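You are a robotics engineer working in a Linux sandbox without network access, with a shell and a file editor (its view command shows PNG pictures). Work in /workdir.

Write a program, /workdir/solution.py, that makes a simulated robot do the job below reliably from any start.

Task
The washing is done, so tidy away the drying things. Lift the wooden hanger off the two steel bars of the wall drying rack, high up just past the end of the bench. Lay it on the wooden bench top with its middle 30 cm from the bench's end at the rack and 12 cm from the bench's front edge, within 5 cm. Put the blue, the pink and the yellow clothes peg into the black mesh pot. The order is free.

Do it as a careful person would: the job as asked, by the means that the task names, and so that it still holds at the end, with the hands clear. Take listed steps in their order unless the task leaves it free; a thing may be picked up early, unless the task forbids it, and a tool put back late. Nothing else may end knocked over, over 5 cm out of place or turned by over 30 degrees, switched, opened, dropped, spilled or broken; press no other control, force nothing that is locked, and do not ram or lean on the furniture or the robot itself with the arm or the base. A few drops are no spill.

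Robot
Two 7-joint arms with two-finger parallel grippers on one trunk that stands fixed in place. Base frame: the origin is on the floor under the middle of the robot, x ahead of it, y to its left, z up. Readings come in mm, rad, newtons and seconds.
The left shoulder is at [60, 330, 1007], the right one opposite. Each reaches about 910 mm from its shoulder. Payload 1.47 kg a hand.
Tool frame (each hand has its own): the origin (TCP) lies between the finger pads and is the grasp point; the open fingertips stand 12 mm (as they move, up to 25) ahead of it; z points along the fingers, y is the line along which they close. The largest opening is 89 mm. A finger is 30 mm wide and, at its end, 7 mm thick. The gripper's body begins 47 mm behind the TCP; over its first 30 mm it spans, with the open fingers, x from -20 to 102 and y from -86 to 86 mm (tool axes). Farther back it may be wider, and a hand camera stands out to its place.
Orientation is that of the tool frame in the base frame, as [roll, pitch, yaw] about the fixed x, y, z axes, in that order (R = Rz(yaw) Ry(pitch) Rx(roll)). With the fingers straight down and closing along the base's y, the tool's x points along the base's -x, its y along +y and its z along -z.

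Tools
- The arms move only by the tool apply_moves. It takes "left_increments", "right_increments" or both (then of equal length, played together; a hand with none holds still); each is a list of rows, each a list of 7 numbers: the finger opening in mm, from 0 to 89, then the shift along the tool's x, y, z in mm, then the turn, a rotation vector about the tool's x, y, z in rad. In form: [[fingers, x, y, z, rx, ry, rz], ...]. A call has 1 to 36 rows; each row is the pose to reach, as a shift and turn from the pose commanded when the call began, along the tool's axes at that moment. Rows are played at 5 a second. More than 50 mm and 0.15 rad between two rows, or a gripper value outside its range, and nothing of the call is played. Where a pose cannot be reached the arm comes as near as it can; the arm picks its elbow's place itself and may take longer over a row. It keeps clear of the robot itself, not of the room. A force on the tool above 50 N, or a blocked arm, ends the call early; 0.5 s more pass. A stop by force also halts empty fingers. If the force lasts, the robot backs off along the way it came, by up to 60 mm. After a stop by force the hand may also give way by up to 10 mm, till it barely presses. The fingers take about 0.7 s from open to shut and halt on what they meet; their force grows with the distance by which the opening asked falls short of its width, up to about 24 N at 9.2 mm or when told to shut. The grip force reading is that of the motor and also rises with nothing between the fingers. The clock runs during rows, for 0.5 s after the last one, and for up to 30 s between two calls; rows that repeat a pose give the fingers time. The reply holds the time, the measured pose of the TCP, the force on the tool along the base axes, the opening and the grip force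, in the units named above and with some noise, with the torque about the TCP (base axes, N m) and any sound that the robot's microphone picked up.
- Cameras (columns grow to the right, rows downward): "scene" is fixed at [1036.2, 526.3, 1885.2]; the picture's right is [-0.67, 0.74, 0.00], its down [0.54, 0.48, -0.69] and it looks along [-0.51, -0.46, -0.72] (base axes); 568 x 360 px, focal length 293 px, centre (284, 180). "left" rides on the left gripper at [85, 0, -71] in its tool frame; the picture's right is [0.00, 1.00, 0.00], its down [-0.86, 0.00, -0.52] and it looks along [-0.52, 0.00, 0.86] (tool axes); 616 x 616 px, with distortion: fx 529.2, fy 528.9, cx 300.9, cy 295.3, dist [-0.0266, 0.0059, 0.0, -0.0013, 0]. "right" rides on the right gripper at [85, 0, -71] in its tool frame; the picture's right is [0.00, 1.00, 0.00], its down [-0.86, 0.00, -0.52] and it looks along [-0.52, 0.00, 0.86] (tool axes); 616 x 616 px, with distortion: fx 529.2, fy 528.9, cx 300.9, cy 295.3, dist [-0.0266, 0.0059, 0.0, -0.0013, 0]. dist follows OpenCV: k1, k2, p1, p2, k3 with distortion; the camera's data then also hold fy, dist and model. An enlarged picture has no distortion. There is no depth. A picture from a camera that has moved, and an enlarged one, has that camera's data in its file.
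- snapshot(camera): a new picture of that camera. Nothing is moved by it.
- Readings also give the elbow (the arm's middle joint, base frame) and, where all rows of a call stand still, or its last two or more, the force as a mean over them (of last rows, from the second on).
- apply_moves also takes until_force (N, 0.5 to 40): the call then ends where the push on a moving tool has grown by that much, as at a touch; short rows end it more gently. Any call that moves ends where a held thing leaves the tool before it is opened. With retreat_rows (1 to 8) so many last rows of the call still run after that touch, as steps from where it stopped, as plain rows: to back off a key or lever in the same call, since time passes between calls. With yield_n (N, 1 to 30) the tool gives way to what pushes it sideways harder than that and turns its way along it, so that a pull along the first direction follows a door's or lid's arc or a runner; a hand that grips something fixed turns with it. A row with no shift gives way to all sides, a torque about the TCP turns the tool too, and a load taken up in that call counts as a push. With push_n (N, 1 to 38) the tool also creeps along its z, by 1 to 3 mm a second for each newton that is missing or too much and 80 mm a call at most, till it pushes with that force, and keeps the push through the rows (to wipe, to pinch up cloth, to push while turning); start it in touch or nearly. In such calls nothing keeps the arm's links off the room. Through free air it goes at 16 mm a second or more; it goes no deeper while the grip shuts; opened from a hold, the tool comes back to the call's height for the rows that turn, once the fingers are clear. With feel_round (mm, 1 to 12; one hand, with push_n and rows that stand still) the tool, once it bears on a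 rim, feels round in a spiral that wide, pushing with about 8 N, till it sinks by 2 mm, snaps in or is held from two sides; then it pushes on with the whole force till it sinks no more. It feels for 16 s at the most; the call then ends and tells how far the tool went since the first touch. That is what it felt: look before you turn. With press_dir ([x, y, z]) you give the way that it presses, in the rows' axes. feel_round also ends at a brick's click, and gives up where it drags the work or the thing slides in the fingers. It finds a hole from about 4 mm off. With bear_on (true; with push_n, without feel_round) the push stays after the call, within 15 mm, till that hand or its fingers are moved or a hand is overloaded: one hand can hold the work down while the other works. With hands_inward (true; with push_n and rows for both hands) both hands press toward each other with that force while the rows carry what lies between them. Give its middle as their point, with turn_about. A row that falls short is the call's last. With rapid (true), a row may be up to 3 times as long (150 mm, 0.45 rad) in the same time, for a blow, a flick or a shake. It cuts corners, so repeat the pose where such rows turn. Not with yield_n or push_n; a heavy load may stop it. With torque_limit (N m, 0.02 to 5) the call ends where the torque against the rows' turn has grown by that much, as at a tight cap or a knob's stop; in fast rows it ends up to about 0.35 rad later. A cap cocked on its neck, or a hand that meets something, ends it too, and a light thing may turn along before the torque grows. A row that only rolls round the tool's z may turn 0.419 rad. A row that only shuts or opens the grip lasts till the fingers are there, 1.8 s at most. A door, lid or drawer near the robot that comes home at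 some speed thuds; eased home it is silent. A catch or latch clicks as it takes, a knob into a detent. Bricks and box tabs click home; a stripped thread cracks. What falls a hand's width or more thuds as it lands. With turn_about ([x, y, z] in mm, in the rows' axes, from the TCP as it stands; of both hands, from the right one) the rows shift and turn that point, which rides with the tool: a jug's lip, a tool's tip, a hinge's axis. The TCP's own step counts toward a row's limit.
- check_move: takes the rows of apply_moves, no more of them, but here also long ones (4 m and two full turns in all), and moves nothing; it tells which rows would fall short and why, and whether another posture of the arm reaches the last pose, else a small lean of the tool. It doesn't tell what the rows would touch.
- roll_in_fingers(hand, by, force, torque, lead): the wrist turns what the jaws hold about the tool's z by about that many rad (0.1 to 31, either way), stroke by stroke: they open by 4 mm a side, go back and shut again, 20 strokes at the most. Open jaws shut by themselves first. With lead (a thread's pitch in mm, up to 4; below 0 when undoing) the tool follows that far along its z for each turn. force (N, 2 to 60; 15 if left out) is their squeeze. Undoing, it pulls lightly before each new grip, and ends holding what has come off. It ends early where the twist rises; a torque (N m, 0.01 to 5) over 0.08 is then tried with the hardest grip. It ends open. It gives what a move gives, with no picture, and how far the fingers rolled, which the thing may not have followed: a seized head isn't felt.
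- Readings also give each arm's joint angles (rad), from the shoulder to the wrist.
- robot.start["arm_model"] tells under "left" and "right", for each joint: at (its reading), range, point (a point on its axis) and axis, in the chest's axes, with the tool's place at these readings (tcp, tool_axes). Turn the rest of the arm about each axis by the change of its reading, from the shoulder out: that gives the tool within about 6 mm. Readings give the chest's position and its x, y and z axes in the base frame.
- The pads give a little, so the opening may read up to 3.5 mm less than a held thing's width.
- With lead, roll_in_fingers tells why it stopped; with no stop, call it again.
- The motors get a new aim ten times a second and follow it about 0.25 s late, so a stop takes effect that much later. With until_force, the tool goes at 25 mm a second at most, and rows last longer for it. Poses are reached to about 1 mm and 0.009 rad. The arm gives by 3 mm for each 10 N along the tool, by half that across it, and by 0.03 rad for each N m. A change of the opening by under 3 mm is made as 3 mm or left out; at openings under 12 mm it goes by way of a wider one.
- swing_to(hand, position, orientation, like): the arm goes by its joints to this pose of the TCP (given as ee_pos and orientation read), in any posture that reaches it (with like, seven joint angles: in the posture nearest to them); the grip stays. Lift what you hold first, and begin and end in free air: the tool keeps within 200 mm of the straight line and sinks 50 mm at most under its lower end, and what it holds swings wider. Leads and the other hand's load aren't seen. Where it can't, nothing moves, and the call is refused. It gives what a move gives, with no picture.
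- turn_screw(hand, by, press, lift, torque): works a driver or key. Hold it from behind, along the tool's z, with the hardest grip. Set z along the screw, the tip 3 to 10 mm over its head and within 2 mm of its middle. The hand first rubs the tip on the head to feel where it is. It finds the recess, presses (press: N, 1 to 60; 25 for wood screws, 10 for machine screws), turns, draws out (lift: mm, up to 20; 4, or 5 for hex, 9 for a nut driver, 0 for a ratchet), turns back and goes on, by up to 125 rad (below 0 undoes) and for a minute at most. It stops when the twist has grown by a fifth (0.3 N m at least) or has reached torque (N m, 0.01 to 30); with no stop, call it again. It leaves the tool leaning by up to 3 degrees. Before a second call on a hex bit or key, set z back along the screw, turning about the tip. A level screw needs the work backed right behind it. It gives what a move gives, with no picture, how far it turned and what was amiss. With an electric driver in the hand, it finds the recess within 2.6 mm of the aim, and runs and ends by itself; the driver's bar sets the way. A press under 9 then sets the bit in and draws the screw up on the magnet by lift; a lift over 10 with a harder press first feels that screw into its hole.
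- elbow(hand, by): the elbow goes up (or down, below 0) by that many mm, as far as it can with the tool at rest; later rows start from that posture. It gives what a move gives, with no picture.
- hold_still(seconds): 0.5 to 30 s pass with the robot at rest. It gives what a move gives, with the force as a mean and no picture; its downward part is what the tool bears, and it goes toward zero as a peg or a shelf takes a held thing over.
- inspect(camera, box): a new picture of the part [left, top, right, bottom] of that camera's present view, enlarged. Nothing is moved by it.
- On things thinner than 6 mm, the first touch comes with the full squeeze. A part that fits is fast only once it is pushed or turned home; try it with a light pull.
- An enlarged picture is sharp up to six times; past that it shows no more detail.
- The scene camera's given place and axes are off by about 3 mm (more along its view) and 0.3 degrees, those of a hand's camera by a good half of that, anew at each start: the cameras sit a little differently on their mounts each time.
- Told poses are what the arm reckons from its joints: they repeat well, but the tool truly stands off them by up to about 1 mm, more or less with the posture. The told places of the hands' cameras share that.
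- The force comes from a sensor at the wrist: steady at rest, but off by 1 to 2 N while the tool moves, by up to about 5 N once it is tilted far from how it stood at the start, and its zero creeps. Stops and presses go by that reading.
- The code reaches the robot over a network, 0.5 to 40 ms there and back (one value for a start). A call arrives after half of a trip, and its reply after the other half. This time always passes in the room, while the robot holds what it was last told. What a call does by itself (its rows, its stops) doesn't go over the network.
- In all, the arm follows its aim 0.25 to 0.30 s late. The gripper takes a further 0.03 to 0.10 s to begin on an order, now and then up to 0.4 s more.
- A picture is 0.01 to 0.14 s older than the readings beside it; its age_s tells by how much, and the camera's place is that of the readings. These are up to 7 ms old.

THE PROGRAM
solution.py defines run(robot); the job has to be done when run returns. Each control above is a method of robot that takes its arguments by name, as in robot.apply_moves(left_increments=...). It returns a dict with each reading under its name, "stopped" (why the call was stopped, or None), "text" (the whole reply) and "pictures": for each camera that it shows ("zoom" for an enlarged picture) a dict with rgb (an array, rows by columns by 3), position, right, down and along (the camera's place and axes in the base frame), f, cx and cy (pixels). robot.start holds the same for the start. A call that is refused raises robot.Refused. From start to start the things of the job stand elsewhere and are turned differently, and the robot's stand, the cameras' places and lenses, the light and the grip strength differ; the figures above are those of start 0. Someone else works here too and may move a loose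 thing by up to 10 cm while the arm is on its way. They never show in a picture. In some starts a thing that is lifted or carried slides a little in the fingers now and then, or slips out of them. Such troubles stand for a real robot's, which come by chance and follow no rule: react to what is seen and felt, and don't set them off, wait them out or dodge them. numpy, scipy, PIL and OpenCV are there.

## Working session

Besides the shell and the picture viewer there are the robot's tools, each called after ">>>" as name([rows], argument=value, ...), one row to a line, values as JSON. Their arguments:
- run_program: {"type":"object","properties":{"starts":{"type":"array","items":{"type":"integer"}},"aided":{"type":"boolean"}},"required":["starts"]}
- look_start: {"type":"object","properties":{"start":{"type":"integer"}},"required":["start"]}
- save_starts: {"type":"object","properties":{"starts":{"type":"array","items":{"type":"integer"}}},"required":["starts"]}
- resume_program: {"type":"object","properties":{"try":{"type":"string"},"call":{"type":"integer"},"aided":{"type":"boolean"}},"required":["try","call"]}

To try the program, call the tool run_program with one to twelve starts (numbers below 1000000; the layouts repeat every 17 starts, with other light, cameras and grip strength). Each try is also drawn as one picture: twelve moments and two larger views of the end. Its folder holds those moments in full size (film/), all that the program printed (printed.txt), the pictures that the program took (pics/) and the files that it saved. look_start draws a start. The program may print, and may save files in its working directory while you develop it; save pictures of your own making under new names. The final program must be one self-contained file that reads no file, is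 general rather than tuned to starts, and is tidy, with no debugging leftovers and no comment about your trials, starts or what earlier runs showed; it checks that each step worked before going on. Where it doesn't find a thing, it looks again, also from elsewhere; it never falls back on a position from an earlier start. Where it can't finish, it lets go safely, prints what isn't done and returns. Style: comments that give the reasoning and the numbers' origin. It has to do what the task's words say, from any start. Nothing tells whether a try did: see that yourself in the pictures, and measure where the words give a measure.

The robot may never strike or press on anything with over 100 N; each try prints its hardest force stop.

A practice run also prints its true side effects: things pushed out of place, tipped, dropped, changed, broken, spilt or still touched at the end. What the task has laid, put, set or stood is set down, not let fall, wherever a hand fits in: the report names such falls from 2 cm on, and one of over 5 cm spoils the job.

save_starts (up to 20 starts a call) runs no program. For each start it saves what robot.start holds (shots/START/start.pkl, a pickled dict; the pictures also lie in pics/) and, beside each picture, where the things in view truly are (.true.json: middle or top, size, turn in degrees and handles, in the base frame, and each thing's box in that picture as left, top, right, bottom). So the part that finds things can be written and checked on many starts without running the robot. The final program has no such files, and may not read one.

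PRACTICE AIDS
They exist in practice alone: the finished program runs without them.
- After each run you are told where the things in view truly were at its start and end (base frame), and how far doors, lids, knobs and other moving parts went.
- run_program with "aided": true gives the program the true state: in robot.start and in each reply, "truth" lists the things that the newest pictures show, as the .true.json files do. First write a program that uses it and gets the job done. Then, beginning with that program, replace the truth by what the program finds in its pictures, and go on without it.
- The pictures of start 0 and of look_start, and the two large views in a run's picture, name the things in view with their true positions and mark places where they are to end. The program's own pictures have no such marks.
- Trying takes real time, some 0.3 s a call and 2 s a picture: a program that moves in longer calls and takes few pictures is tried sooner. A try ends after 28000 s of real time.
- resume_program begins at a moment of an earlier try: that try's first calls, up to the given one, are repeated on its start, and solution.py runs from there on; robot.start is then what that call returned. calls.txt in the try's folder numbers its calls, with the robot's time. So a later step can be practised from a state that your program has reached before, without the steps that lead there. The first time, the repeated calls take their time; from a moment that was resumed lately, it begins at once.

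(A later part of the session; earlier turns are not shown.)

View /workdir/pics/m.png

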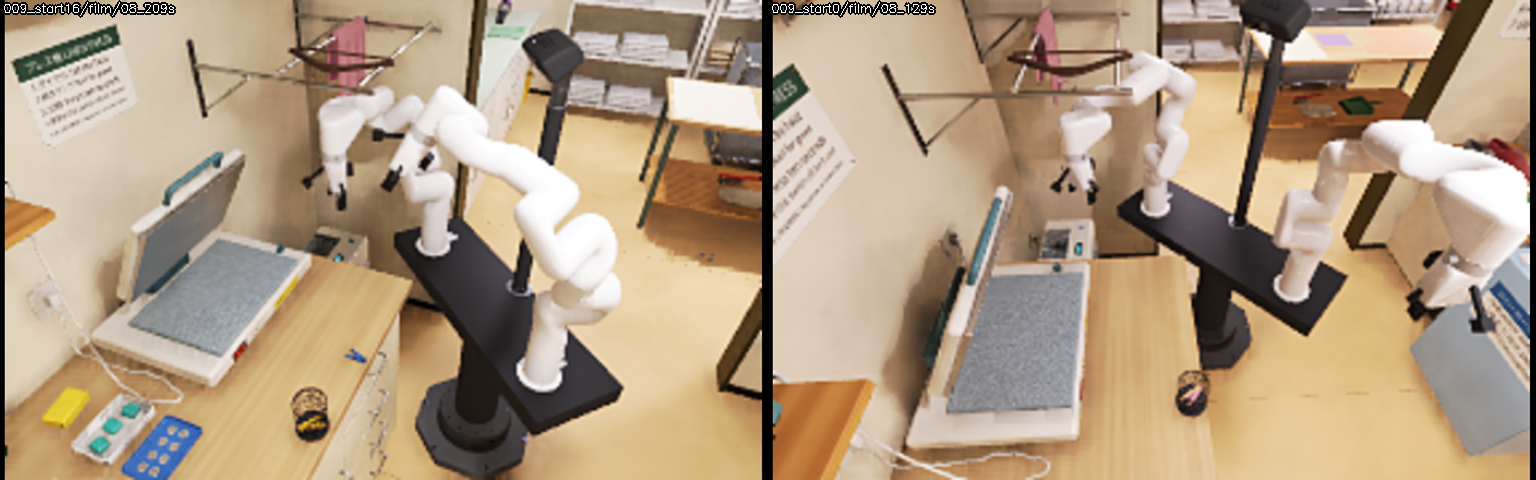

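```bash
cd /workdir && cat build.sh && wc -l src/*.py dev.py && cat src/1_base.py src/2_see.py
```

```text
#!/bin/bash
cd /workdir
if [ "$1" = dev ]; then cat src/1_base.py src/2_see.py src/3_arm.py src/4_job.py dev.py > solution.py
else cat src/1_base.py src/2_see.py src/3_arm.py src/4_job.py > solution.py; fi
python3 -c "import solution" && wc -l solution.py
  156 src/1_base.py
  277 src/2_see.py
  164 src/3_arm.py
  512 src/4_job.py
   65 dev.py
 1174 total
"""Put three clothes pegs into the mesh pot, then lay the hanger from the rack on the bench.

The left hand measures the bench and clears the pegs, which may lie where the hanger is to go.
The right hand, which starts beneath the rack, then fetches the hanger. Each thing is found in the
hand cameras' pictures, looked at once more just before it is touched, and checked afterwards.

Lengths are in mm; a pose is a 4 x 4 matrix. The bench frame has its origin on the bench top, at
the corner of the front edge and the rack end: x runs toward the wall, y along the front edge.
"""
import itertools
from collections import Counter, namedtuple

import cv2
import numpy as np
from scipy.optimize import least_squares
from scipy.spatial.distance import cdist
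from scipy.spatial.transform import Rotation

UP = np.array([0.0, 0.0, 1.0])

# The furniture as boxes (lowest and highest corner) in the bench frame, triangulated from pictures.
# Where the bench stands relative to the robot is measured each time.
BENCH_HEIGHT = 850.0
BENCH = ((0, 0, -BENCH_HEIGHT), (760, 1500, 0))
FURNITURE = (((325, 50, 0), (740, 640, 78)),             # the press and its open lid
             ((465, 100, 0), (740, 600, 490)),
             ((201, -737, 578), (217, -61, 594)),        # the rack's two bars and the arm that bears them
             ((463, -737, 578), (479, -61, 594)),
             ((170, -80, 562), (760, -64, 578)))
RACK_CORNER = np.array([170.0, -61.0, 586.0])            # the part that the right arm has to go round
RACK_MIDDLE = np.array([340.0, -160.0, 595.0])           # between the bars' free ends, just over them

# The task: 12 cm from the front edge, 30 cm from the end, within 5 cm.
HANGER_GOAL = np.array([120.0, 300.0])
HANGER_TOLERANCE = 50.0
COLOURS = ("blue", "pink", "yellow")

# The things' own sizes, measured in pictures.
POT_RADIUS, POT_HEIGHT = 40.0, 98.0
PEG_HEIGHT = 10.0
PEG_BOX = ((-30, -14, 0), (30, 14, 28))                  # however it lies
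HANGER_THICKNESS = 11.0
# Half of the hanger's wooden bow. The origin is the middle of the hanger's bounding box, x runs
# along the trouser bar and y toward the hook.
BOW_OUTER = np.array([(0, 25.5), (10, 25), (30, 18.4), (45, 10.4), (60, 2), (120, -31), (172, -58)])
BOW_INNER = np.array([(0, -14), (20, -14.5), (35, -17), (48, -21), (60, -27), (120, -57.4), (162, -77)])
TROUSER_BAR_Y, TROUSER_BAR_RADIUS, TROUSER_BAR_END = -89.0, 4.0, 163.0


class Trouble(Exception):
    """A step did not work out; the message says how."""


class Slipped(Trouble):
    """The held thing has left the fingers."""


# ---------------------------------------------------------------- poses

def pose(position=(0, 0, 0), turn=(0, 0, 0)):
    """The pose with this position and rotation vector."""
    matrix = np.eye(4)
    matrix[:3, :3] = cv2.Rodrigues(np.array(turn, float))[0]
    matrix[:3, 3] = position
    return matrix


def turn_of(matrix):
    return Rotation.from_matrix(matrix[:3, :3]).as_rotvec()


def inverse(matrix):
    return np.linalg.inv(matrix)


def place(matrix, points):
    """Points given in a pose's own axes, in the axes that the pose is given in."""
    return np.asarray(points, float) @ matrix[:3, :3].T + matrix[:3, 3]


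def raised(matrix, height):
    return pose(height * UP) @ matrix


def heading(matrix):
    return np.arctan2(matrix[1, 0], matrix[0, 0])


def gap(first, second):
    """Distance and angle between two poses."""
    step = inverse(first) @ second
    return np.linalg.norm(step[:3, 3]), np.linalg.norm(turn_of(step))


def pointing(azimuth, lean, sideways=0.0):
    """Tool attitude, in degrees: fingers down, camera toward the azimuth, then the fingers swung
    by `lean` toward the camera's side and by `sideways` along their closing line."""
    azimuth, lean, sideways = np.radians([azimuth, lean, sideways])
    return (pose(turn=(0, 0, azimuth)) @ pose(turn=(sideways, 0, 0)) @ pose(turn=(0, -lean, 0))
            @ pose(turn=(np.pi, 0, 0)))


def pinch(azimuth, lean, sideways, depth):
    """Tool pose that pinches the origin, with the pads' lowest corner `depth` below it. An upright
    pad, 30 mm wide, bears with its middle; the more it leans, the nearer to that corner it bears."""
    attitude = pointing(azimuth, lean, sideways)
    corner = place(pointing(azimuth, 0), (lean / 4 - 15, 0, depth - 14 * abs(np.sin(np.radians(sideways)))))
    return pose(corner - place(attitude, (-15, 0, 25))) @ attitude


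def grid(*axes):
    return np.stack(np.meshgrid(*axes, indexing="ij"), -1).reshape(-1, len(axes)).astype(float)


def span(half, step):
    return np.arange(-half, half + step / 2, step)


def circle(radius, height, count):
    angles = np.arange(count) * 2 * np.pi / count
    return np.column_stack([radius * np.cos(angles), radius * np.sin(angles), np.full(count, height)])


def fingertip(opening):
    """How far the tips stand ahead of the TCP. They swing on 55 mm links: 12 mm when wide open,
    25 mm at an opening of 18 mm."""
    return np.sqrt(55.0 ** 2 - (opening / 2 - 9) ** 2) - 30.0


def finger_corners(opening, side):
    """Corners of one finger's pad (30 x 7 mm, 38 mm long) and of the links behind it."""
    tip, half = fingertip(opening), opening / 2
    section = ((half, tip), (half + 7, tip), (half + 12, tip - 30), (half + 32, tip - 58),
               (half + 42, tip - 80), (half, tip - 38))
    return np.array([(x, side * y, z) for y, z in section for x in (-15, 15)])



def hand_points(opening):
    """Points on the hand's skin, in tool axes: the fingers first, then the camera and the body."""
    parts = []
    for side in (-1, 1):
        corners = finger_corners(opening, side)[:10:2]
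        outline = np.vstack([np.linspace(a, b, 6) for a, b in zip(corners, corners[1:])])
        parts += [outline + (shift, 0, 0) for shift in (0, 15, 30)]
    parts.append(grid(np.linspace(-20, 102, 9), span(45, 15), (-47, -77, -110)))
    parts += [circle(62, height, 20) for height in range(-100, -221, -20)]
    return np.vstack(parts)


def box_gap(points, low, high):
    """Distance of each point from a box; below 0 inside it."""
    beyond = np.maximum(np.subtract(low, points), np.subtract(points, high))
    return np.linalg.norm(np.maximum(beyond, 0), axis=1) + np.minimum(beyond.max(1), 0)


# ---------------------------------------------------------------- pictures

def ramp(value, low, high):
    return np.clip((value - low) / (high - low), 0, 1).astype(np.float32)


class View:
    """One picture of a hand camera, with colours made independent of light and exposure."""

    def __init__(self, picture, tool, opening):
        self.camera = picture
        self.position = np.array(picture["position"], float)
        self.axes = np.column_stack([picture["right"], picture["down"], picture["along"]])
        self.log = np.log(cv2.GaussianBlur(picture["rgb"].astype(np.float32), (0, 0), 0.8) + 8)

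        covered = np.zeros(self.log.shape[:2], np.uint8)
        for side in (-1, 1):
            outline = cv2.convexHull(self.project(place(tool, finger_corners(opening, side))).astype(np.int32))
            cv2.fillConvexPoly(covered, outline, 1)
        self.free = cv2.dilate(covered, np.ones((15, 15), np.uint8)) == 0

        # Bench, floor and wall fill the brighter part of any picture and are all beige. Red / green,
        # blue / green and brightness are taken as logarithms, relative to that beige.
        red, green, blue = np.moveaxis(self.log, 2, 0)
        beige = self.free & (green >= np.percentile(green[self.free], 40))
        self.redness, self.blueness, self.light = (
            value - np.median(value[beige]) for value in (red - green, blue - green, green))

    def project(self, points):
        local = (points - self.position) @ self.axes
        depth = np.maximum(local[..., 2], 1.0)
        x, y = np.clip(local[..., 0] / depth, -1.5, 1.5), np.clip(local[..., 1] / depth, -1.5, 1.5)
        k1, k2, p1, p2, k3 = self.camera.get("dist", (0, 0, 0, 0, 0))
        square = x * x + y * y
        scale = 1 + square * (k1 + square * (k2 + square * k3))
        x, y = (x * scale + 2 * p1 * x * y + p2 * (square + 2 * x * x),
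                y * scale + 2 * p2 * x * y + p1 * (square + 2 * y * y))
        focal = self.camera["f"]
        return np.stack([self.camera["cx"] + focal * x,
                         self.camera["cy"] + self.camera.get("fy", focal) * y], -1)

    def on_level(self, pixel, height):
        """Where a pixel's ray meets this height. Distortion, a few pixels, is left out."""
        ray = self.axes @ [pixel[0] - self.camera["cx"], pixel[1] - self.camera["cy"], self.camera["f"]]
        return self.position + ray * (height - self.position[2]) / min(ray[2], -1e-6)

    def sample(self, image, points):
        """The image's values at an n x m array of points; NaN off the picture or on a finger."""
        image = image.astype(np.float32)
        image[~self.free] = np.nan
        return cv2.remap(image, self.project(points).astype(np.float32), None, cv2.INTER_LINEAR,
                         borderMode=cv2.BORDER_CONSTANT, borderValue=(np.nan,) * 3)

    def likeness(self, kind):
        """0 to 1 for each pixel. The ramps lie in the gaps between the things' measured
        (redness, blueness): wood from (-.15, .25) in glare to (.25, -.15) in shade, blue
        (-.6, .8), pink (.05, .42), yellow (-.1, -.75), grey and black (-.15, .4)."""
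        red, blue, light = self.redness, self.blueness, self.light
        if kind == "blue":
            return ramp(-red, 0.17, 0.35) * ramp(blue, 0.35, 0.55) * ramp(light + blue, -0.9, -0.5)
        if kind == "pink":
            return ramp(blue + 0.9 * red, 0.17, 0.32) * ramp(red, -0.25, -0.12) * ramp(light + 1.5 * red, -0.75, -0.45)
        if kind == "yellow":
            return ramp(-blue - red, 0.25, 0.5) * ramp(light, -1.3, -0.9)
        if kind == "pot":                       # dark and grey, whereas shade on wood stays warm
            return ramp(blue - light, 0.5, 1.1)
        # The hanger is dark red-brown; the towel beside it is as red, but lighter.
        wood = ramp(red + 0.5 * blue, 0.1, 0.25) * ramp(-light, 0.5, 0.85)
        return cv2.morphologyEx(wood, cv2.MORPH_CLOSE, np.ones((5, 5), np.uint8))     # fills streaks of gloss


class Pattern:
    """Points on a thing and points just beside it, to be matched against a likeness image."""

    def __init__(self, inside, outside, needed):
        """A match with less than the `needed` share of the points in view is marked down."""
        self.points = np.vstack([inside, outside])
        self.count = len(inside)
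        self.needed = needed

    def search(self, view, likeness, frame, shifts, yaws):
        """Best (score, pose) among these shifts and yaws in the frame's plane; 1 is perfect."""
        best = (-1.0, frame)
        offsets = shifts @ frame[:3, :2].T
        for yaw in yaws:
            points = place(frame @ pose(turn=(0, 0, yaw)), self.points)
            values = view.sample(likeness, offsets[:, None] + points)
            seen, values = ~np.isnan(values), np.nan_to_num(values)
            on, off = (values[:, part].sum(1) / np.maximum(seen[:, part].sum(1), 1)
                       for part in (slice(self.count), slice(self.count, None)))
            scores = (on - off) * np.minimum(1, seen.mean(1) / self.needed) ** 2
            k = scores.argmax()
            if scores[k] > best[0]:
                best = (scores[k], frame @ pose((*shifts[k], 0), (0, 0, yaw)))
        return best

    def polish(self, view, likeness, frame, reach, degrees):
        """The same search nearby, in steps a sixth of the reach."""
        steps = span(reach, reach / 6)
        yaws = np.radians(span(degrees, degrees / 6)) if degrees else [0.0]
        return self.search(view, likeness, frame, grid(steps, steps), yaws)


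def both_sides(points, axis):
    mirror = np.ones(3)
    mirror[axis] = -1
    return np.vstack([points, points * mirror])


def peg_line(xs, ys, zs):
    return both_sides(np.column_stack(np.broadcast_arrays(xs, ys, zs)), 1)


# A peg is a V, 60 mm long, 8 mm wide at its jaws (x = -30) and 27 mm at its handles. Its origin is
# on the surface under its middle. After a fall it may lie on one arm, as a bar 10 mm wide.
PEG_X = np.linspace(-28, 28, 15)
PEG_EDGE = np.interp(PEG_X, (-30, 30), (4, 13.3))
PEG_FLAT = Pattern(
    np.vstack([peg_line(PEG_X, PEG_EDGE - 1.5, PEG_HEIGHT), peg_line([-9, -6, 6, 9, 12], [4, 4.5, 5.5, 6, 7], PEG_HEIGHT)]),
    np.vstack([peg_line(PEG_X, PEG_EDGE + 5, 6), peg_line([-34, -34, 34, 34, 20, 26], [1, 4, 10, 13, 1, 3], 7)]), 0.9)
PEG_ON_ARM = Pattern(
    peg_line(PEG_X, 2.5, 2 * PEG_EDGE),
    np.vstack([peg_line(PEG_X, 11, PEG_EDGE), peg_line([-35, -38, 36, 39], 2, [4, 4, 14, 14])]), 0.9)
Peg = namedtuple("Peg", "pose pattern")

# The pot's mesh lets the bench shine through; its wire rim and its floor are solid black.
POT_RIM = circle(POT_RADIUS - 1.7, POT_HEIGHT - 1.5, 48)
POT_WHOLE = Pattern(np.vstack([POT_RIM, circle(20, 4, 8), circle(33, 4, 24)]),
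                    np.vstack([circle(POT_RADIUS + 5, POT_HEIGHT, 48), circle(POT_RADIUS + 6, 0, 24)]), 0.75)
POT_MOUTH = Pattern(POT_RIM, np.vstack([circle(POT_RADIUS + 1.7, POT_HEIGHT - 1.5, 48),
                                        circle(POT_RADIUS - 5.5, POT_HEIGHT - 1.5, 24)]), 0.5)


def bow_edge(corners, outward, xs):
    """Points on an edge of the bow, with the directions that lead out of the wood."""
    ys, ahead, behind = (np.interp(xs + step, corners[:, 0], corners[:, 1]) for step in (0, 2, -2))
    normals = outward * np.column_stack([behind - ahead, np.full(len(xs), 4.0), np.zeros(len(xs))])
    return (both_sides(np.column_stack([xs, ys, np.zeros(len(xs))]), 0),
            both_sides(normals / np.linalg.norm(normals, axis=1, keepdims=True), 0))


def bar_edge(outward):
    points = grid(span(150, 20), [TROUSER_BAR_Y + outward * TROUSER_BAR_RADIUS], [0])
    return points, np.tile([0.0, outward, 0.0], (len(points), 1))


HANGER_EDGE, HANGER_NORMAL = (np.vstack(part) for part in zip(
    bow_edge(BOW_OUTER, 1, np.arange(8, 168, 8.0)), bow_edge(BOW_INNER, -1, np.arange(4, 150, 8.0)),
    bar_edge(1), bar_edge(-1)))
ON_BOW = HANGER_EDGE[:, 1] > TROUSER_BAR_Y + 10
HANGER = Pattern((HANGER_EDGE - 9 * HANGER_NORMAL)[ON_BOW][::2], (HANGER_EDGE + 11 * HANGER_NORMAL)[ON_BOW][::2], 0.6)
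HANGER_POINTS = np.vstack([HANGER_EDGE, circle(23, 0, 12) + (0, 70, 0),       # with hook and tips
                           both_sides(np.array([(176, -60, 0), (167, -78, 0), (TROUSER_BAR_END, -92, 0)]), 0)])


def bench_corner(views, guess, reach, yaws, step):
    """(score, frame) of the best right-angled corner near the guess, at the bench's height.

    The pictures are laid on that height. The top is plain in all of them: beige, and unchanging
    along its grain. An edge has plain wood on its inner side; it shows in each picture, unlike lines
    at other heights, and strongly in one, against something dark below, unlike the grain."""
    inward, length, count = (int(round(size / step)) for size in (9, 250, 2 * reach))
    ticks = np.arange(count + length + inward) * step - reach
    sheet = grid(ticks, ticks, [0]).reshape(len(ticks), len(ticks), 3)
    best = (-1.0, guess)
    for yaw in yaws:
        frame = guess @ pose(turn=(0, 0, yaw))
        laid = [view.sample(np.dstack([view.light, view.redness, view.blueness]), place(frame, sheet)) for view in views]
        jumps = [[np.linalg.norm(np.gradient(cv2.GaussianBlur(image, size, 2), axis=axis), axis=2) for image in laid]
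                 for axis, size in enumerate(((7, 1), (1, 7)))]
        plain = (np.fmax.reduce(jumps[1]) < 0.03) & (np.fmin.reduce(laid)[..., 0] > -0.9)
        scores = cv2.blur(plain.astype(np.float32), (length, length), anchor=(0, 0))[:count, :count] ** 2
        for axis, size in enumerate(((length, 1), (1, length))):
            least, most = (np.nan_to_num(pick.reduce(jumps[axis])) for pick in (np.fmin, np.fmax))
            edge = np.sqrt(least / (least + 0.01) * most / (most + 0.1))       # the grain jumps by about 0.01
            scores *= np.sqrt(np.abs(cv2.blur(edge * np.roll(plain, -inward, axis), size, anchor=(0, 0))[:count, :count]))
        i, j = np.unravel_index(scores.argmax(), scores.shape)
        if scores[i, j] > best[0]:
            best = (scores[i, j], frame @ pose((ticks[i], ticks[j], 0)))
    return best


def find_bench(views, guess):
    """The bench frame, if its corner lies within 200 mm and 24 degrees of the guess; else None."""
    frame = bench_corner(views, guess, 200, np.radians(span(24, 1.0)), 3.0)[1]
    score, frame = bench_corner(views, frame, 12, np.radians(span(1.5, 0.25)), 1.5)
    return frame if score > 0.38 else None


def find_pot(view, frame, xs, ys):
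    """(score, pose) of the pot, looked for at these shifts from a frame on the bench top."""
    likeness = view.likeness("pot")
    blurred = cv2.GaussianBlur(likeness, (0, 0), 1.5)
    found = POT_WHOLE.search(view, blurred, frame, grid(xs, ys), [0.0])[1]
    score, found = POT_WHOLE.polish(view, likeness, found, 4, 0)
    return score, POT_MOUTH.polish(view, likeness, found, 3, 0)[1]


def find_peg(view, colour, height, possible):
    """The peg of this colour on the bench, where possible(point) allows; None unless it is in plain view."""
    likeness = view.likeness(colour)
    patches = cv2.morphologyEx(((likeness > 0.5) & view.free).astype(np.uint8), cv2.MORPH_CLOSE,
                               np.ones((9, 9), np.uint8))
    _, _, stats, centres = cv2.connectedComponentsWithStats(patches)
    order = [k for k in 1 + np.argsort(-stats[1:, cv2.CC_STAT_AREA]) if stats[k, cv2.CC_STAT_AREA] >= 40]
    spots = [spot for spot in (view.on_level(centres[k], height + PEG_HEIGHT) for k in order) if possible(spot)]
    # A bar also fits one arm of a V, so the V is tried first.
    for pattern, spot in itertools.product((PEG_FLAT, PEG_ON_ARM), spots[:4]):
        found = pattern.search(view, likeness, pose((*spot[:2], height)), grid(span(16, 2), span(16, 2)),
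                               np.radians(np.arange(0, 360, 10)))[1]
        score, found = pattern.polish(view, cv2.GaussianBlur(likeness, (0, 0), 1.2), found, 3, 6)
        if score > 0.72:
            return Peg(found, pattern)
    return None


def colours_in_pot(view, pot):
    """The pegs that show in the pot, seen from straight above. A peg covers some 600 square mm; a
    tenth of that will do, as one may stand upright or lie under another."""
    spots = grid(span(36, 1.5), span(36, 1.5), [20])
    spots = place(pot, spots[np.linalg.norm(spots[:, :2], axis=1) < 36])[None]
    return {colour for colour in COLOURS if np.nansum(view.sample(view.likeness(colour), spots)) * 1.5 ** 2 > 60}


def fit_hanger(views, guess, stiffness, reaches):
    """(share of the visible outline that fits, pose): the outline drawn onto the pictures' edges.

    Edges are looked for within each of the `reaches` in turn. `stiffness` holds the pose to the
    guess: six weights, per mm and per degree, in the hanger's axes."""
    likenesses = [view.likeness("hanger") for view in views]
    change, share = np.zeros(6), 0.0

    def moved(change):
        return guess @ pose(change[:3], np.radians(change[3:]))

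    def against_outline(change, eyes, rays, index):
        """How far outside the outline each ray passes, with the flank rounded to a 3 mm radius."""
        back = inverse(moved(change))
        eyes, rays = place(back, eyes), rays @ back[:3, :3].T
        slopes = rays / rays[:, 2:]
        normals = HANGER_NORMAL[index]
        outside = ((eyes - slopes * eyes[:, 2:] - HANGER_EDGE[index]) * normals).sum(1)
        return outside - 3.0 * (np.hypot(1, (slopes * normals).sum(1)) - 1)

    for reach in reaches:
        offsets = span(reach + 2, 0.5)
        lines = place(moved(change), HANGER_EDGE[:, None] + offsets[:, None] * HANGER_NORMAL[:, None])
        eyes, rays, index, visible = [], [], [], 0
        for view, likeness in zip(views, likenesses):
            values = view.sample(likeness, lines)
            seen = ~np.isnan(values).any(1)
            values = np.nan_to_num(values)
            fall = cv2.blur(values[:, :-4] - values[:, 4:], (3, 1))  # from wood to not wood within 2 mm
            at = (fall * (1 - 0.4 * np.abs(offsets[2:-2]) / reach)).argmax(1)
            good = np.flatnonzero(seen & (fall[np.arange(len(at)), at] > 0.4))
            eyes.append(np.tile(view.position, (len(good), 1)))
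            rays.append(lines[good, at[good] + 2] - view.position)
            index.append(good)
            visible += seen.sum()
        found = np.vstack(eyes), np.vstack(rays), np.concatenate(index)
        if len(found[2]) < 15:
            return 0.0, guess
        change = least_squares(lambda c: np.r_[against_outline(c, *found), c * stiffness], change,
                               loss="soft_l1", f_scale=max(0.7, reach / 8)).x
        share = (np.abs(against_outline(change, *found)) < 2).sum() / visible
    return share, moved(change)


def find_hanger(view, frame, xs, ys, stiffness, yaws=range(0, 360, 10)):
    """(share that fits, pose) of the hanger, looked for in and then near the frame's plane."""
    likeness = cv2.GaussianBlur(view.likeness("hanger"), (0, 0), 4)
    score, found = HANGER.search(view, likeness, frame, grid(xs, ys), np.radians(yaws))
    if score < 0.35:
        return 0.0, found
    return fit_hanger([view], HANGER.polish(view, likeness, found, 9, 6)[1], stiffness, (16, 12, 8, 4, 3))
```

```bash
cd /workdir && cat src/3_arm.py dev.py
```

```text
# ---------------------------------------------------------------- arms

WRIST_REACH = 642.0         # shoulder to wrist: 649 mm stretched out, less the arm model's error
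LINK_RADIUS = 55.0
ROW_TURN = 0.1              # rad a row, of the 0.15 allowed
ROWS_PER_CALL = 24          # so that a call's rotation vectors stay well short of half a turn
FAST, CARRYING = 36.0, 22.0     # mm a row


def steps_along(curve, step):
    """Poses along curve(0..1), no farther apart than a row may go."""
    rough = [curve(share) for share in np.linspace(0, 1, 9)]
    count = 8 * max(max(np.divide(gap(a, b), (step, ROW_TURN))) for a, b in zip(rough, rough[1:]))
    return [curve(share) for share in np.linspace(0, 1, int(count) + 2)[1:]]


def straight(start, end, step):
    turn = turn_of(inverse(start) @ end)
    return steps_along(lambda share: pose(share * (end - start)[:3, 3]) @ start @ pose(turn=share * turn), step)


def least_motion(jacobian, error):
    return jacobian.T @ np.linalg.solve(jacobian @ jacobian.T + 0.001 * np.eye(6), error)


class Arm:
    """One arm: its latest readings, its kinematics and its moves."""

    def __init__(self, robot, side):
        self.robot, self.side = robot, side
        chest, model = pose(robot.start["chest position"]), robot.start["arm_model"][side]
        chest[:3, :3] = np.transpose(robot.start["chest axes"])
        self.zero = np.array(model["at"])
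        self.limits = np.transpose(model["range"]) + [[0.05], [-0.05]]
        self.points = place(chest, model["point"])
        self.axes = np.array(model["axis"]) @ chest[:3, :3].T
        self.zero_tool = chest @ pose(model["tcp"], Rotation.from_matrix(np.transpose(model["tool_axes"])).as_rotvec())
        self.shoulder = self.points[1] * (1, 1, 0)
        self.read(robot.start)
        self.asked = min(self.opening, 89.0)

    def read(self, reply):
        self.tool = pose(reply[f"{self.side}_ee_pos"],
                         Rotation.from_euler("xyz", reply[f"{self.side}_orientation"]).as_rotvec())
        self.joints = np.array(reply[f"{self.side}_joint angles"])
        self.opening = reply[f"{self.side}_opening"]

    def chain(self, joints):
        """The tool's pose, and each joint's place and axis, at these joint angles."""
        moved, points, axes = np.eye(4), [], []
        for point, axis, angle in zip(self.points, self.axes, joints - self.zero):
            points.append(place(moved, point))
            axes.append(moved[:3, :3] @ axis)
            turn = pose(turn=axis * angle)
            turn[:3, 3] = point - place(turn, point)
            moved = moved @ turn
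        return moved @ self.zero_tool, np.array(points), np.array(axes)

    def follow(self, path, joints):
        """The joint angles along a path, by least joint motion as the robot does it; None if it fails."""
        postures = []
        for target in path:
            for _ in range(30):
                tool, points, axes = self.chain(joints)
                error = np.r_[(target - tool)[:3, 3] / 300, turn_of(target @ inverse(tool))]
                if np.abs(error).max() < 0.003:
                    break
                jacobian = np.vstack([np.cross(axes, tool[:3, 3] - points).T / 300, axes.T])
                change = least_motion(jacobian, error)
                free = (joints + change > self.limits[0]) & (joints + change < self.limits[1])
                if not free.all():
                    change = least_motion(jacobian * free, error)
                joints = np.clip(joints + change * min(1, 0.3 / np.abs(change).max()), *self.limits)
            else:
                return None
            if np.linalg.norm(points[4] - points[1]) > WRIST_REACH:
                return None
            postures.append(joints)
        return postures

    def links(self, joints):
        """Points along the middle of the arm. The forearm stands off the elbow, whose housing is wide."""
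        _, points, axes = self.chain(joints)
        bend = points[4] + axes[4] * ((points[3] - points[4]) @ axes[4])
        lines = ((points[1], points[2]), (points[3] - 45 * axes[3], points[3] + 45 * axes[3]), (points[3], bend),
                 (bend, points[4]), (points[4], points[6]))
        return np.vstack([np.linspace(*line, 9) for line in lines])

    def azimuth(self, point):
        """Direction from the shoulder to a point, in degrees."""
        return np.degrees(np.arctan2(point[1] - self.shoulder[1], point[0] - self.shoulder[0]))

    def polar(self, tool):
        """A pose as seen from the shoulder: azimuth, radius, height, lean (two numbers) and roll.
        The roll is 0 with the camera outward, which is the middle of the wrist's range."""
        azimuth = np.radians(self.azimuth(tool[:3, 3]))
        local = pose(turn=(0, 0, -azimuth)) @ pose(-self.shoulder) @ tool
        axis = np.cross(-UP, local[:3, 2])
        lean = axis * np.arccos(np.clip(-local[2, 2], -1, 1)) / max(np.linalg.norm(axis), 1e-9)
        return np.array([azimuth, local[0, 3], local[2, 3], *lean[:2], heading(pose(turn=-lean) @ local)])

    def from_polar(self, azimuth, radius, height, lean_x=0.0, lean_y=0.0, roll=0.0):
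        return (pose(self.shoulder, (0, 0, azimuth)) @ pose((radius, 0, height), (lean_x, lean_y, 0))
                @ pointing(np.degrees(roll), 0))

    def arc(self, start, joints, end, step):
        """(path, joint angles) round the shoulder from one pose to another; None if there is none.
        The hand rolls through camera-outward, or the short way if the wrist is wound past half a turn."""
        first, last = self.polar(start), self.polar(end)
        windings = (0, -np.sign(first[5])) if abs(first[5]) > 2.5 else (0,)
        for winding in sorted(windings, key=lambda turns: abs(first[5] + 2 * np.pi * turns)):
            begin = first + (0, 0, 0, 0, 0, 2 * np.pi * winding)
            path = steps_along(lambda share: self.from_polar(*(begin + share * (last - begin))), step)
            postures = self.follow(path, joints)
            if postures:
                return path, postures
        return None

    def play(self, path, touch=None):
        """Go along a path. With `touch` (N) it ends on contact, and tells whether there was any."""
        options = {"until_force": touch} if touch else {}
        path = path + path[-1:] * 2                    # the arm comes to rest before anything is read
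        for first in range(0, len(path), ROWS_PER_CALL):
            steps = [inverse(self.tool) @ target for target in path[first:first + ROWS_PER_CALL]]
            rows = [np.r_[self.asked, step[:3, 3], turn_of(step)].tolist() for step in steps]
            reply = self.robot.apply_moves(**{f"{self.side}_increments": rows}, **options)
            self.read(reply)
            stopped = reply["stopped"] or ""
            if "left the tool" in stopped:
                raise Slipped("it slipped out of the fingers")
            if "as was asked" in stopped:
                return True
            if stopped:
                raise Trouble(f"the {self.side} arm was stopped: {stopped}")
            distance, angle = gap(self.tool, path[first + len(rows) - 1])
            if distance > 15 or angle > 0.08:
                raise Trouble(f"the {self.side} arm fell short by {distance:.0f} mm and {angle:.2f} rad")
        return False

    def move(self, target, step=FAST, touch=None):
        return self.play(straight(self.tool, target, step), touch)

    def swing(self, target, like):
        """Go by the joints to a pose, in the posture nearest to these joint angles."""
        angles = Rotation.from_matrix(target[:3, :3]).as_euler("xyz")
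        reply = self.robot.swing_to(hand=self.side, position=target[:3, 3].tolist(), orientation=angles.tolist(),
                                    like=list(like))
        self.read(reply)
        if reply["stopped"]:
            raise Trouble(f"the {self.side} arm was stopped: {reply['stopped']}")

    def grip(self, opening):
        """Set the fingers and give them a second to get there."""
        self.asked = float(np.clip(opening, 0, 89))
        self.play([self.tool] * 3)

    def holding(self):
        """Told to shut, yet kept apart. The thinnest thing here, a peg on its side, is 10 mm."""
        return self.asked == 0 and self.opening > 5

    def look(self):
        return View(self.robot.snapshot(camera=self.side)["pictures"][self.side], self.tool, self.opening)




# ======== DEV ONLY
import time as _time, functools as _ft
np.set_printoptions(precision=1,suppress=True,linewidth=200)
_run=run
class _Spy:
    def __init__(s,r): s._r=r;s.start=r.start;s.Refused=r.Refused;s.n=0;s.truth=None;s.t=0
    def __getattr__(s,k):
        f=getattr(s._r,k)
        def g(**kw):
            r=f(**kw);s.n+=1;s.t=r.get('time_s')
            if k=='snapshot': s.truth=r.get('truth');print(f'      [{s.n}] snap {kw["camera"]}')
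            elif k=='swing_to': print(f'      [{s.n}] t{s.t} SWING r n1 {r["right_ee_pos"]} q{r["right_joint angles"]} {r["stopped"]}')
            else:
                h='left' if 'left_increments' in kw else 'right'
                print(f'      [{s.n}] t{s.t} {h[0]} n{len(kw[h+"_increments"])} {np.array(r[h+"_ee_pos"])} op{r[h+"_opening"]} F{r[h+"_force"]} q{r[h+"_joint angles"]} {(r["stopped"] or "")[:90]}')
            return r
        return g
def _pose(m): return f'{m[:3,3]} rot{np.degrees(Rotation.from_matrix(m[:3,:3]).as_euler("xyz"))}'
def _fmt(v):
    if isinstance(v,np.ndarray) and v.shape==(4,4): return _pose(v)
    if isinstance(v,Peg): return 'Peg '+_pose(v.pose)+(' flat' if v.pattern is PEG_FLAT else ' ON-ARM')
    if isinstance(v,tuple): return '('+', '.join(_fmt(x) for x in v)+')'
    if isinstance(v,(float,np.floating)): return f'{v:.2f}'
    if isinstance(v,(str,set,bool,int,np.bool_)) or v is None: return str(v)
    return type(v).__name__
def _near(m):
    T=_SPY.truth
    if not T or m is None: return ''
    T=[t for t in T if 'centre' in t]
    if not T: return ''
    t=min(T,key=lambda t:np.linalg.norm(np.array(t['centre'])[:2]-m[:2,3])+.1*abs(t['centre'][2]-m[2,3]))
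    return f"  TRUE {t['name']} {t['centre']} yaw{t.get('yaw')} tilt{t.get('tilt')} err{m[:3,3]-t['centre']}"
def _trace(owner,name,show=None,args=False):
    f=getattr(owner,name) if owner is not None else globals()[name]
    @_ft.wraps(f)
    def g(*a,**k):
        t=_time.process_time()
        if args: print('>>',name,*[x for x in a if isinstance(x,str)])
        v=f(*a,**k)
        if not args and (show is None or show(v,a) is not None):
            print('  ',name,*[x for x in a if isinstance(x,str)],_fmt(v),'' if show is None else show(v,a),f'({_time.process_time()-t:.1f}s)')
        return v
    setattr(owner,name,g) if owner is not None else globals().__setitem__(name,g)
_trace(None,'bench_corner');_trace(None,'find_pot',lambda v,a:_near(v[1]) if v[0]>.25 else None)
_trace(None,'find_peg',lambda v,a:_near(v.pose) if v else None);_trace(None,'colours_in_pot')
_trace(None,'find_hanger',lambda v,a:_near(v[1]) if v[0]>0 else '');_trace(None,'fit_hanger',lambda v,a:_near(v[1]))
_trace(Job,'choose_grip');_trace(Job,'laying_pose');_trace(Job,'peg_in_hand',lambda v,a:_near(a[0].left.tool@v.pose));_trace(Job,'hanger_in_hand',lambda v,a:_near(a[1].tool@v))
for _n in ('survey','put_away','drop_in_pot','move_hanger','set_down','search_pot'): _trace(Job,_n,args=True)
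_LOOKS=[];_look=Arm.look
def _look2(self):
    import pickle,inspect
    v=_look(self);_LOOKS.append(dict(side=self.side,tool=self.tool,opening=self.opening,truth=_SPY.truth,n=_SPY.n,by=[f.function for f in inspect.stack()[1:7] if f.function!='g']))
    pickle.dump(_LOOKS,open('looks.pkl','wb'));return v
Arm.look=_look2
def run(robot):
    global _SPY
    import builtins
    log=open('log.txt','w');old=builtins.print
    def pr(*a,**k):
        old(*a,file=log,flush=True)
        if a and isinstance(a[0],str) and a[0][:1].isupper(): old(*a)
    globals()['print']=pr
    _SPY=_Spy(robot);_run(_SPY)
```

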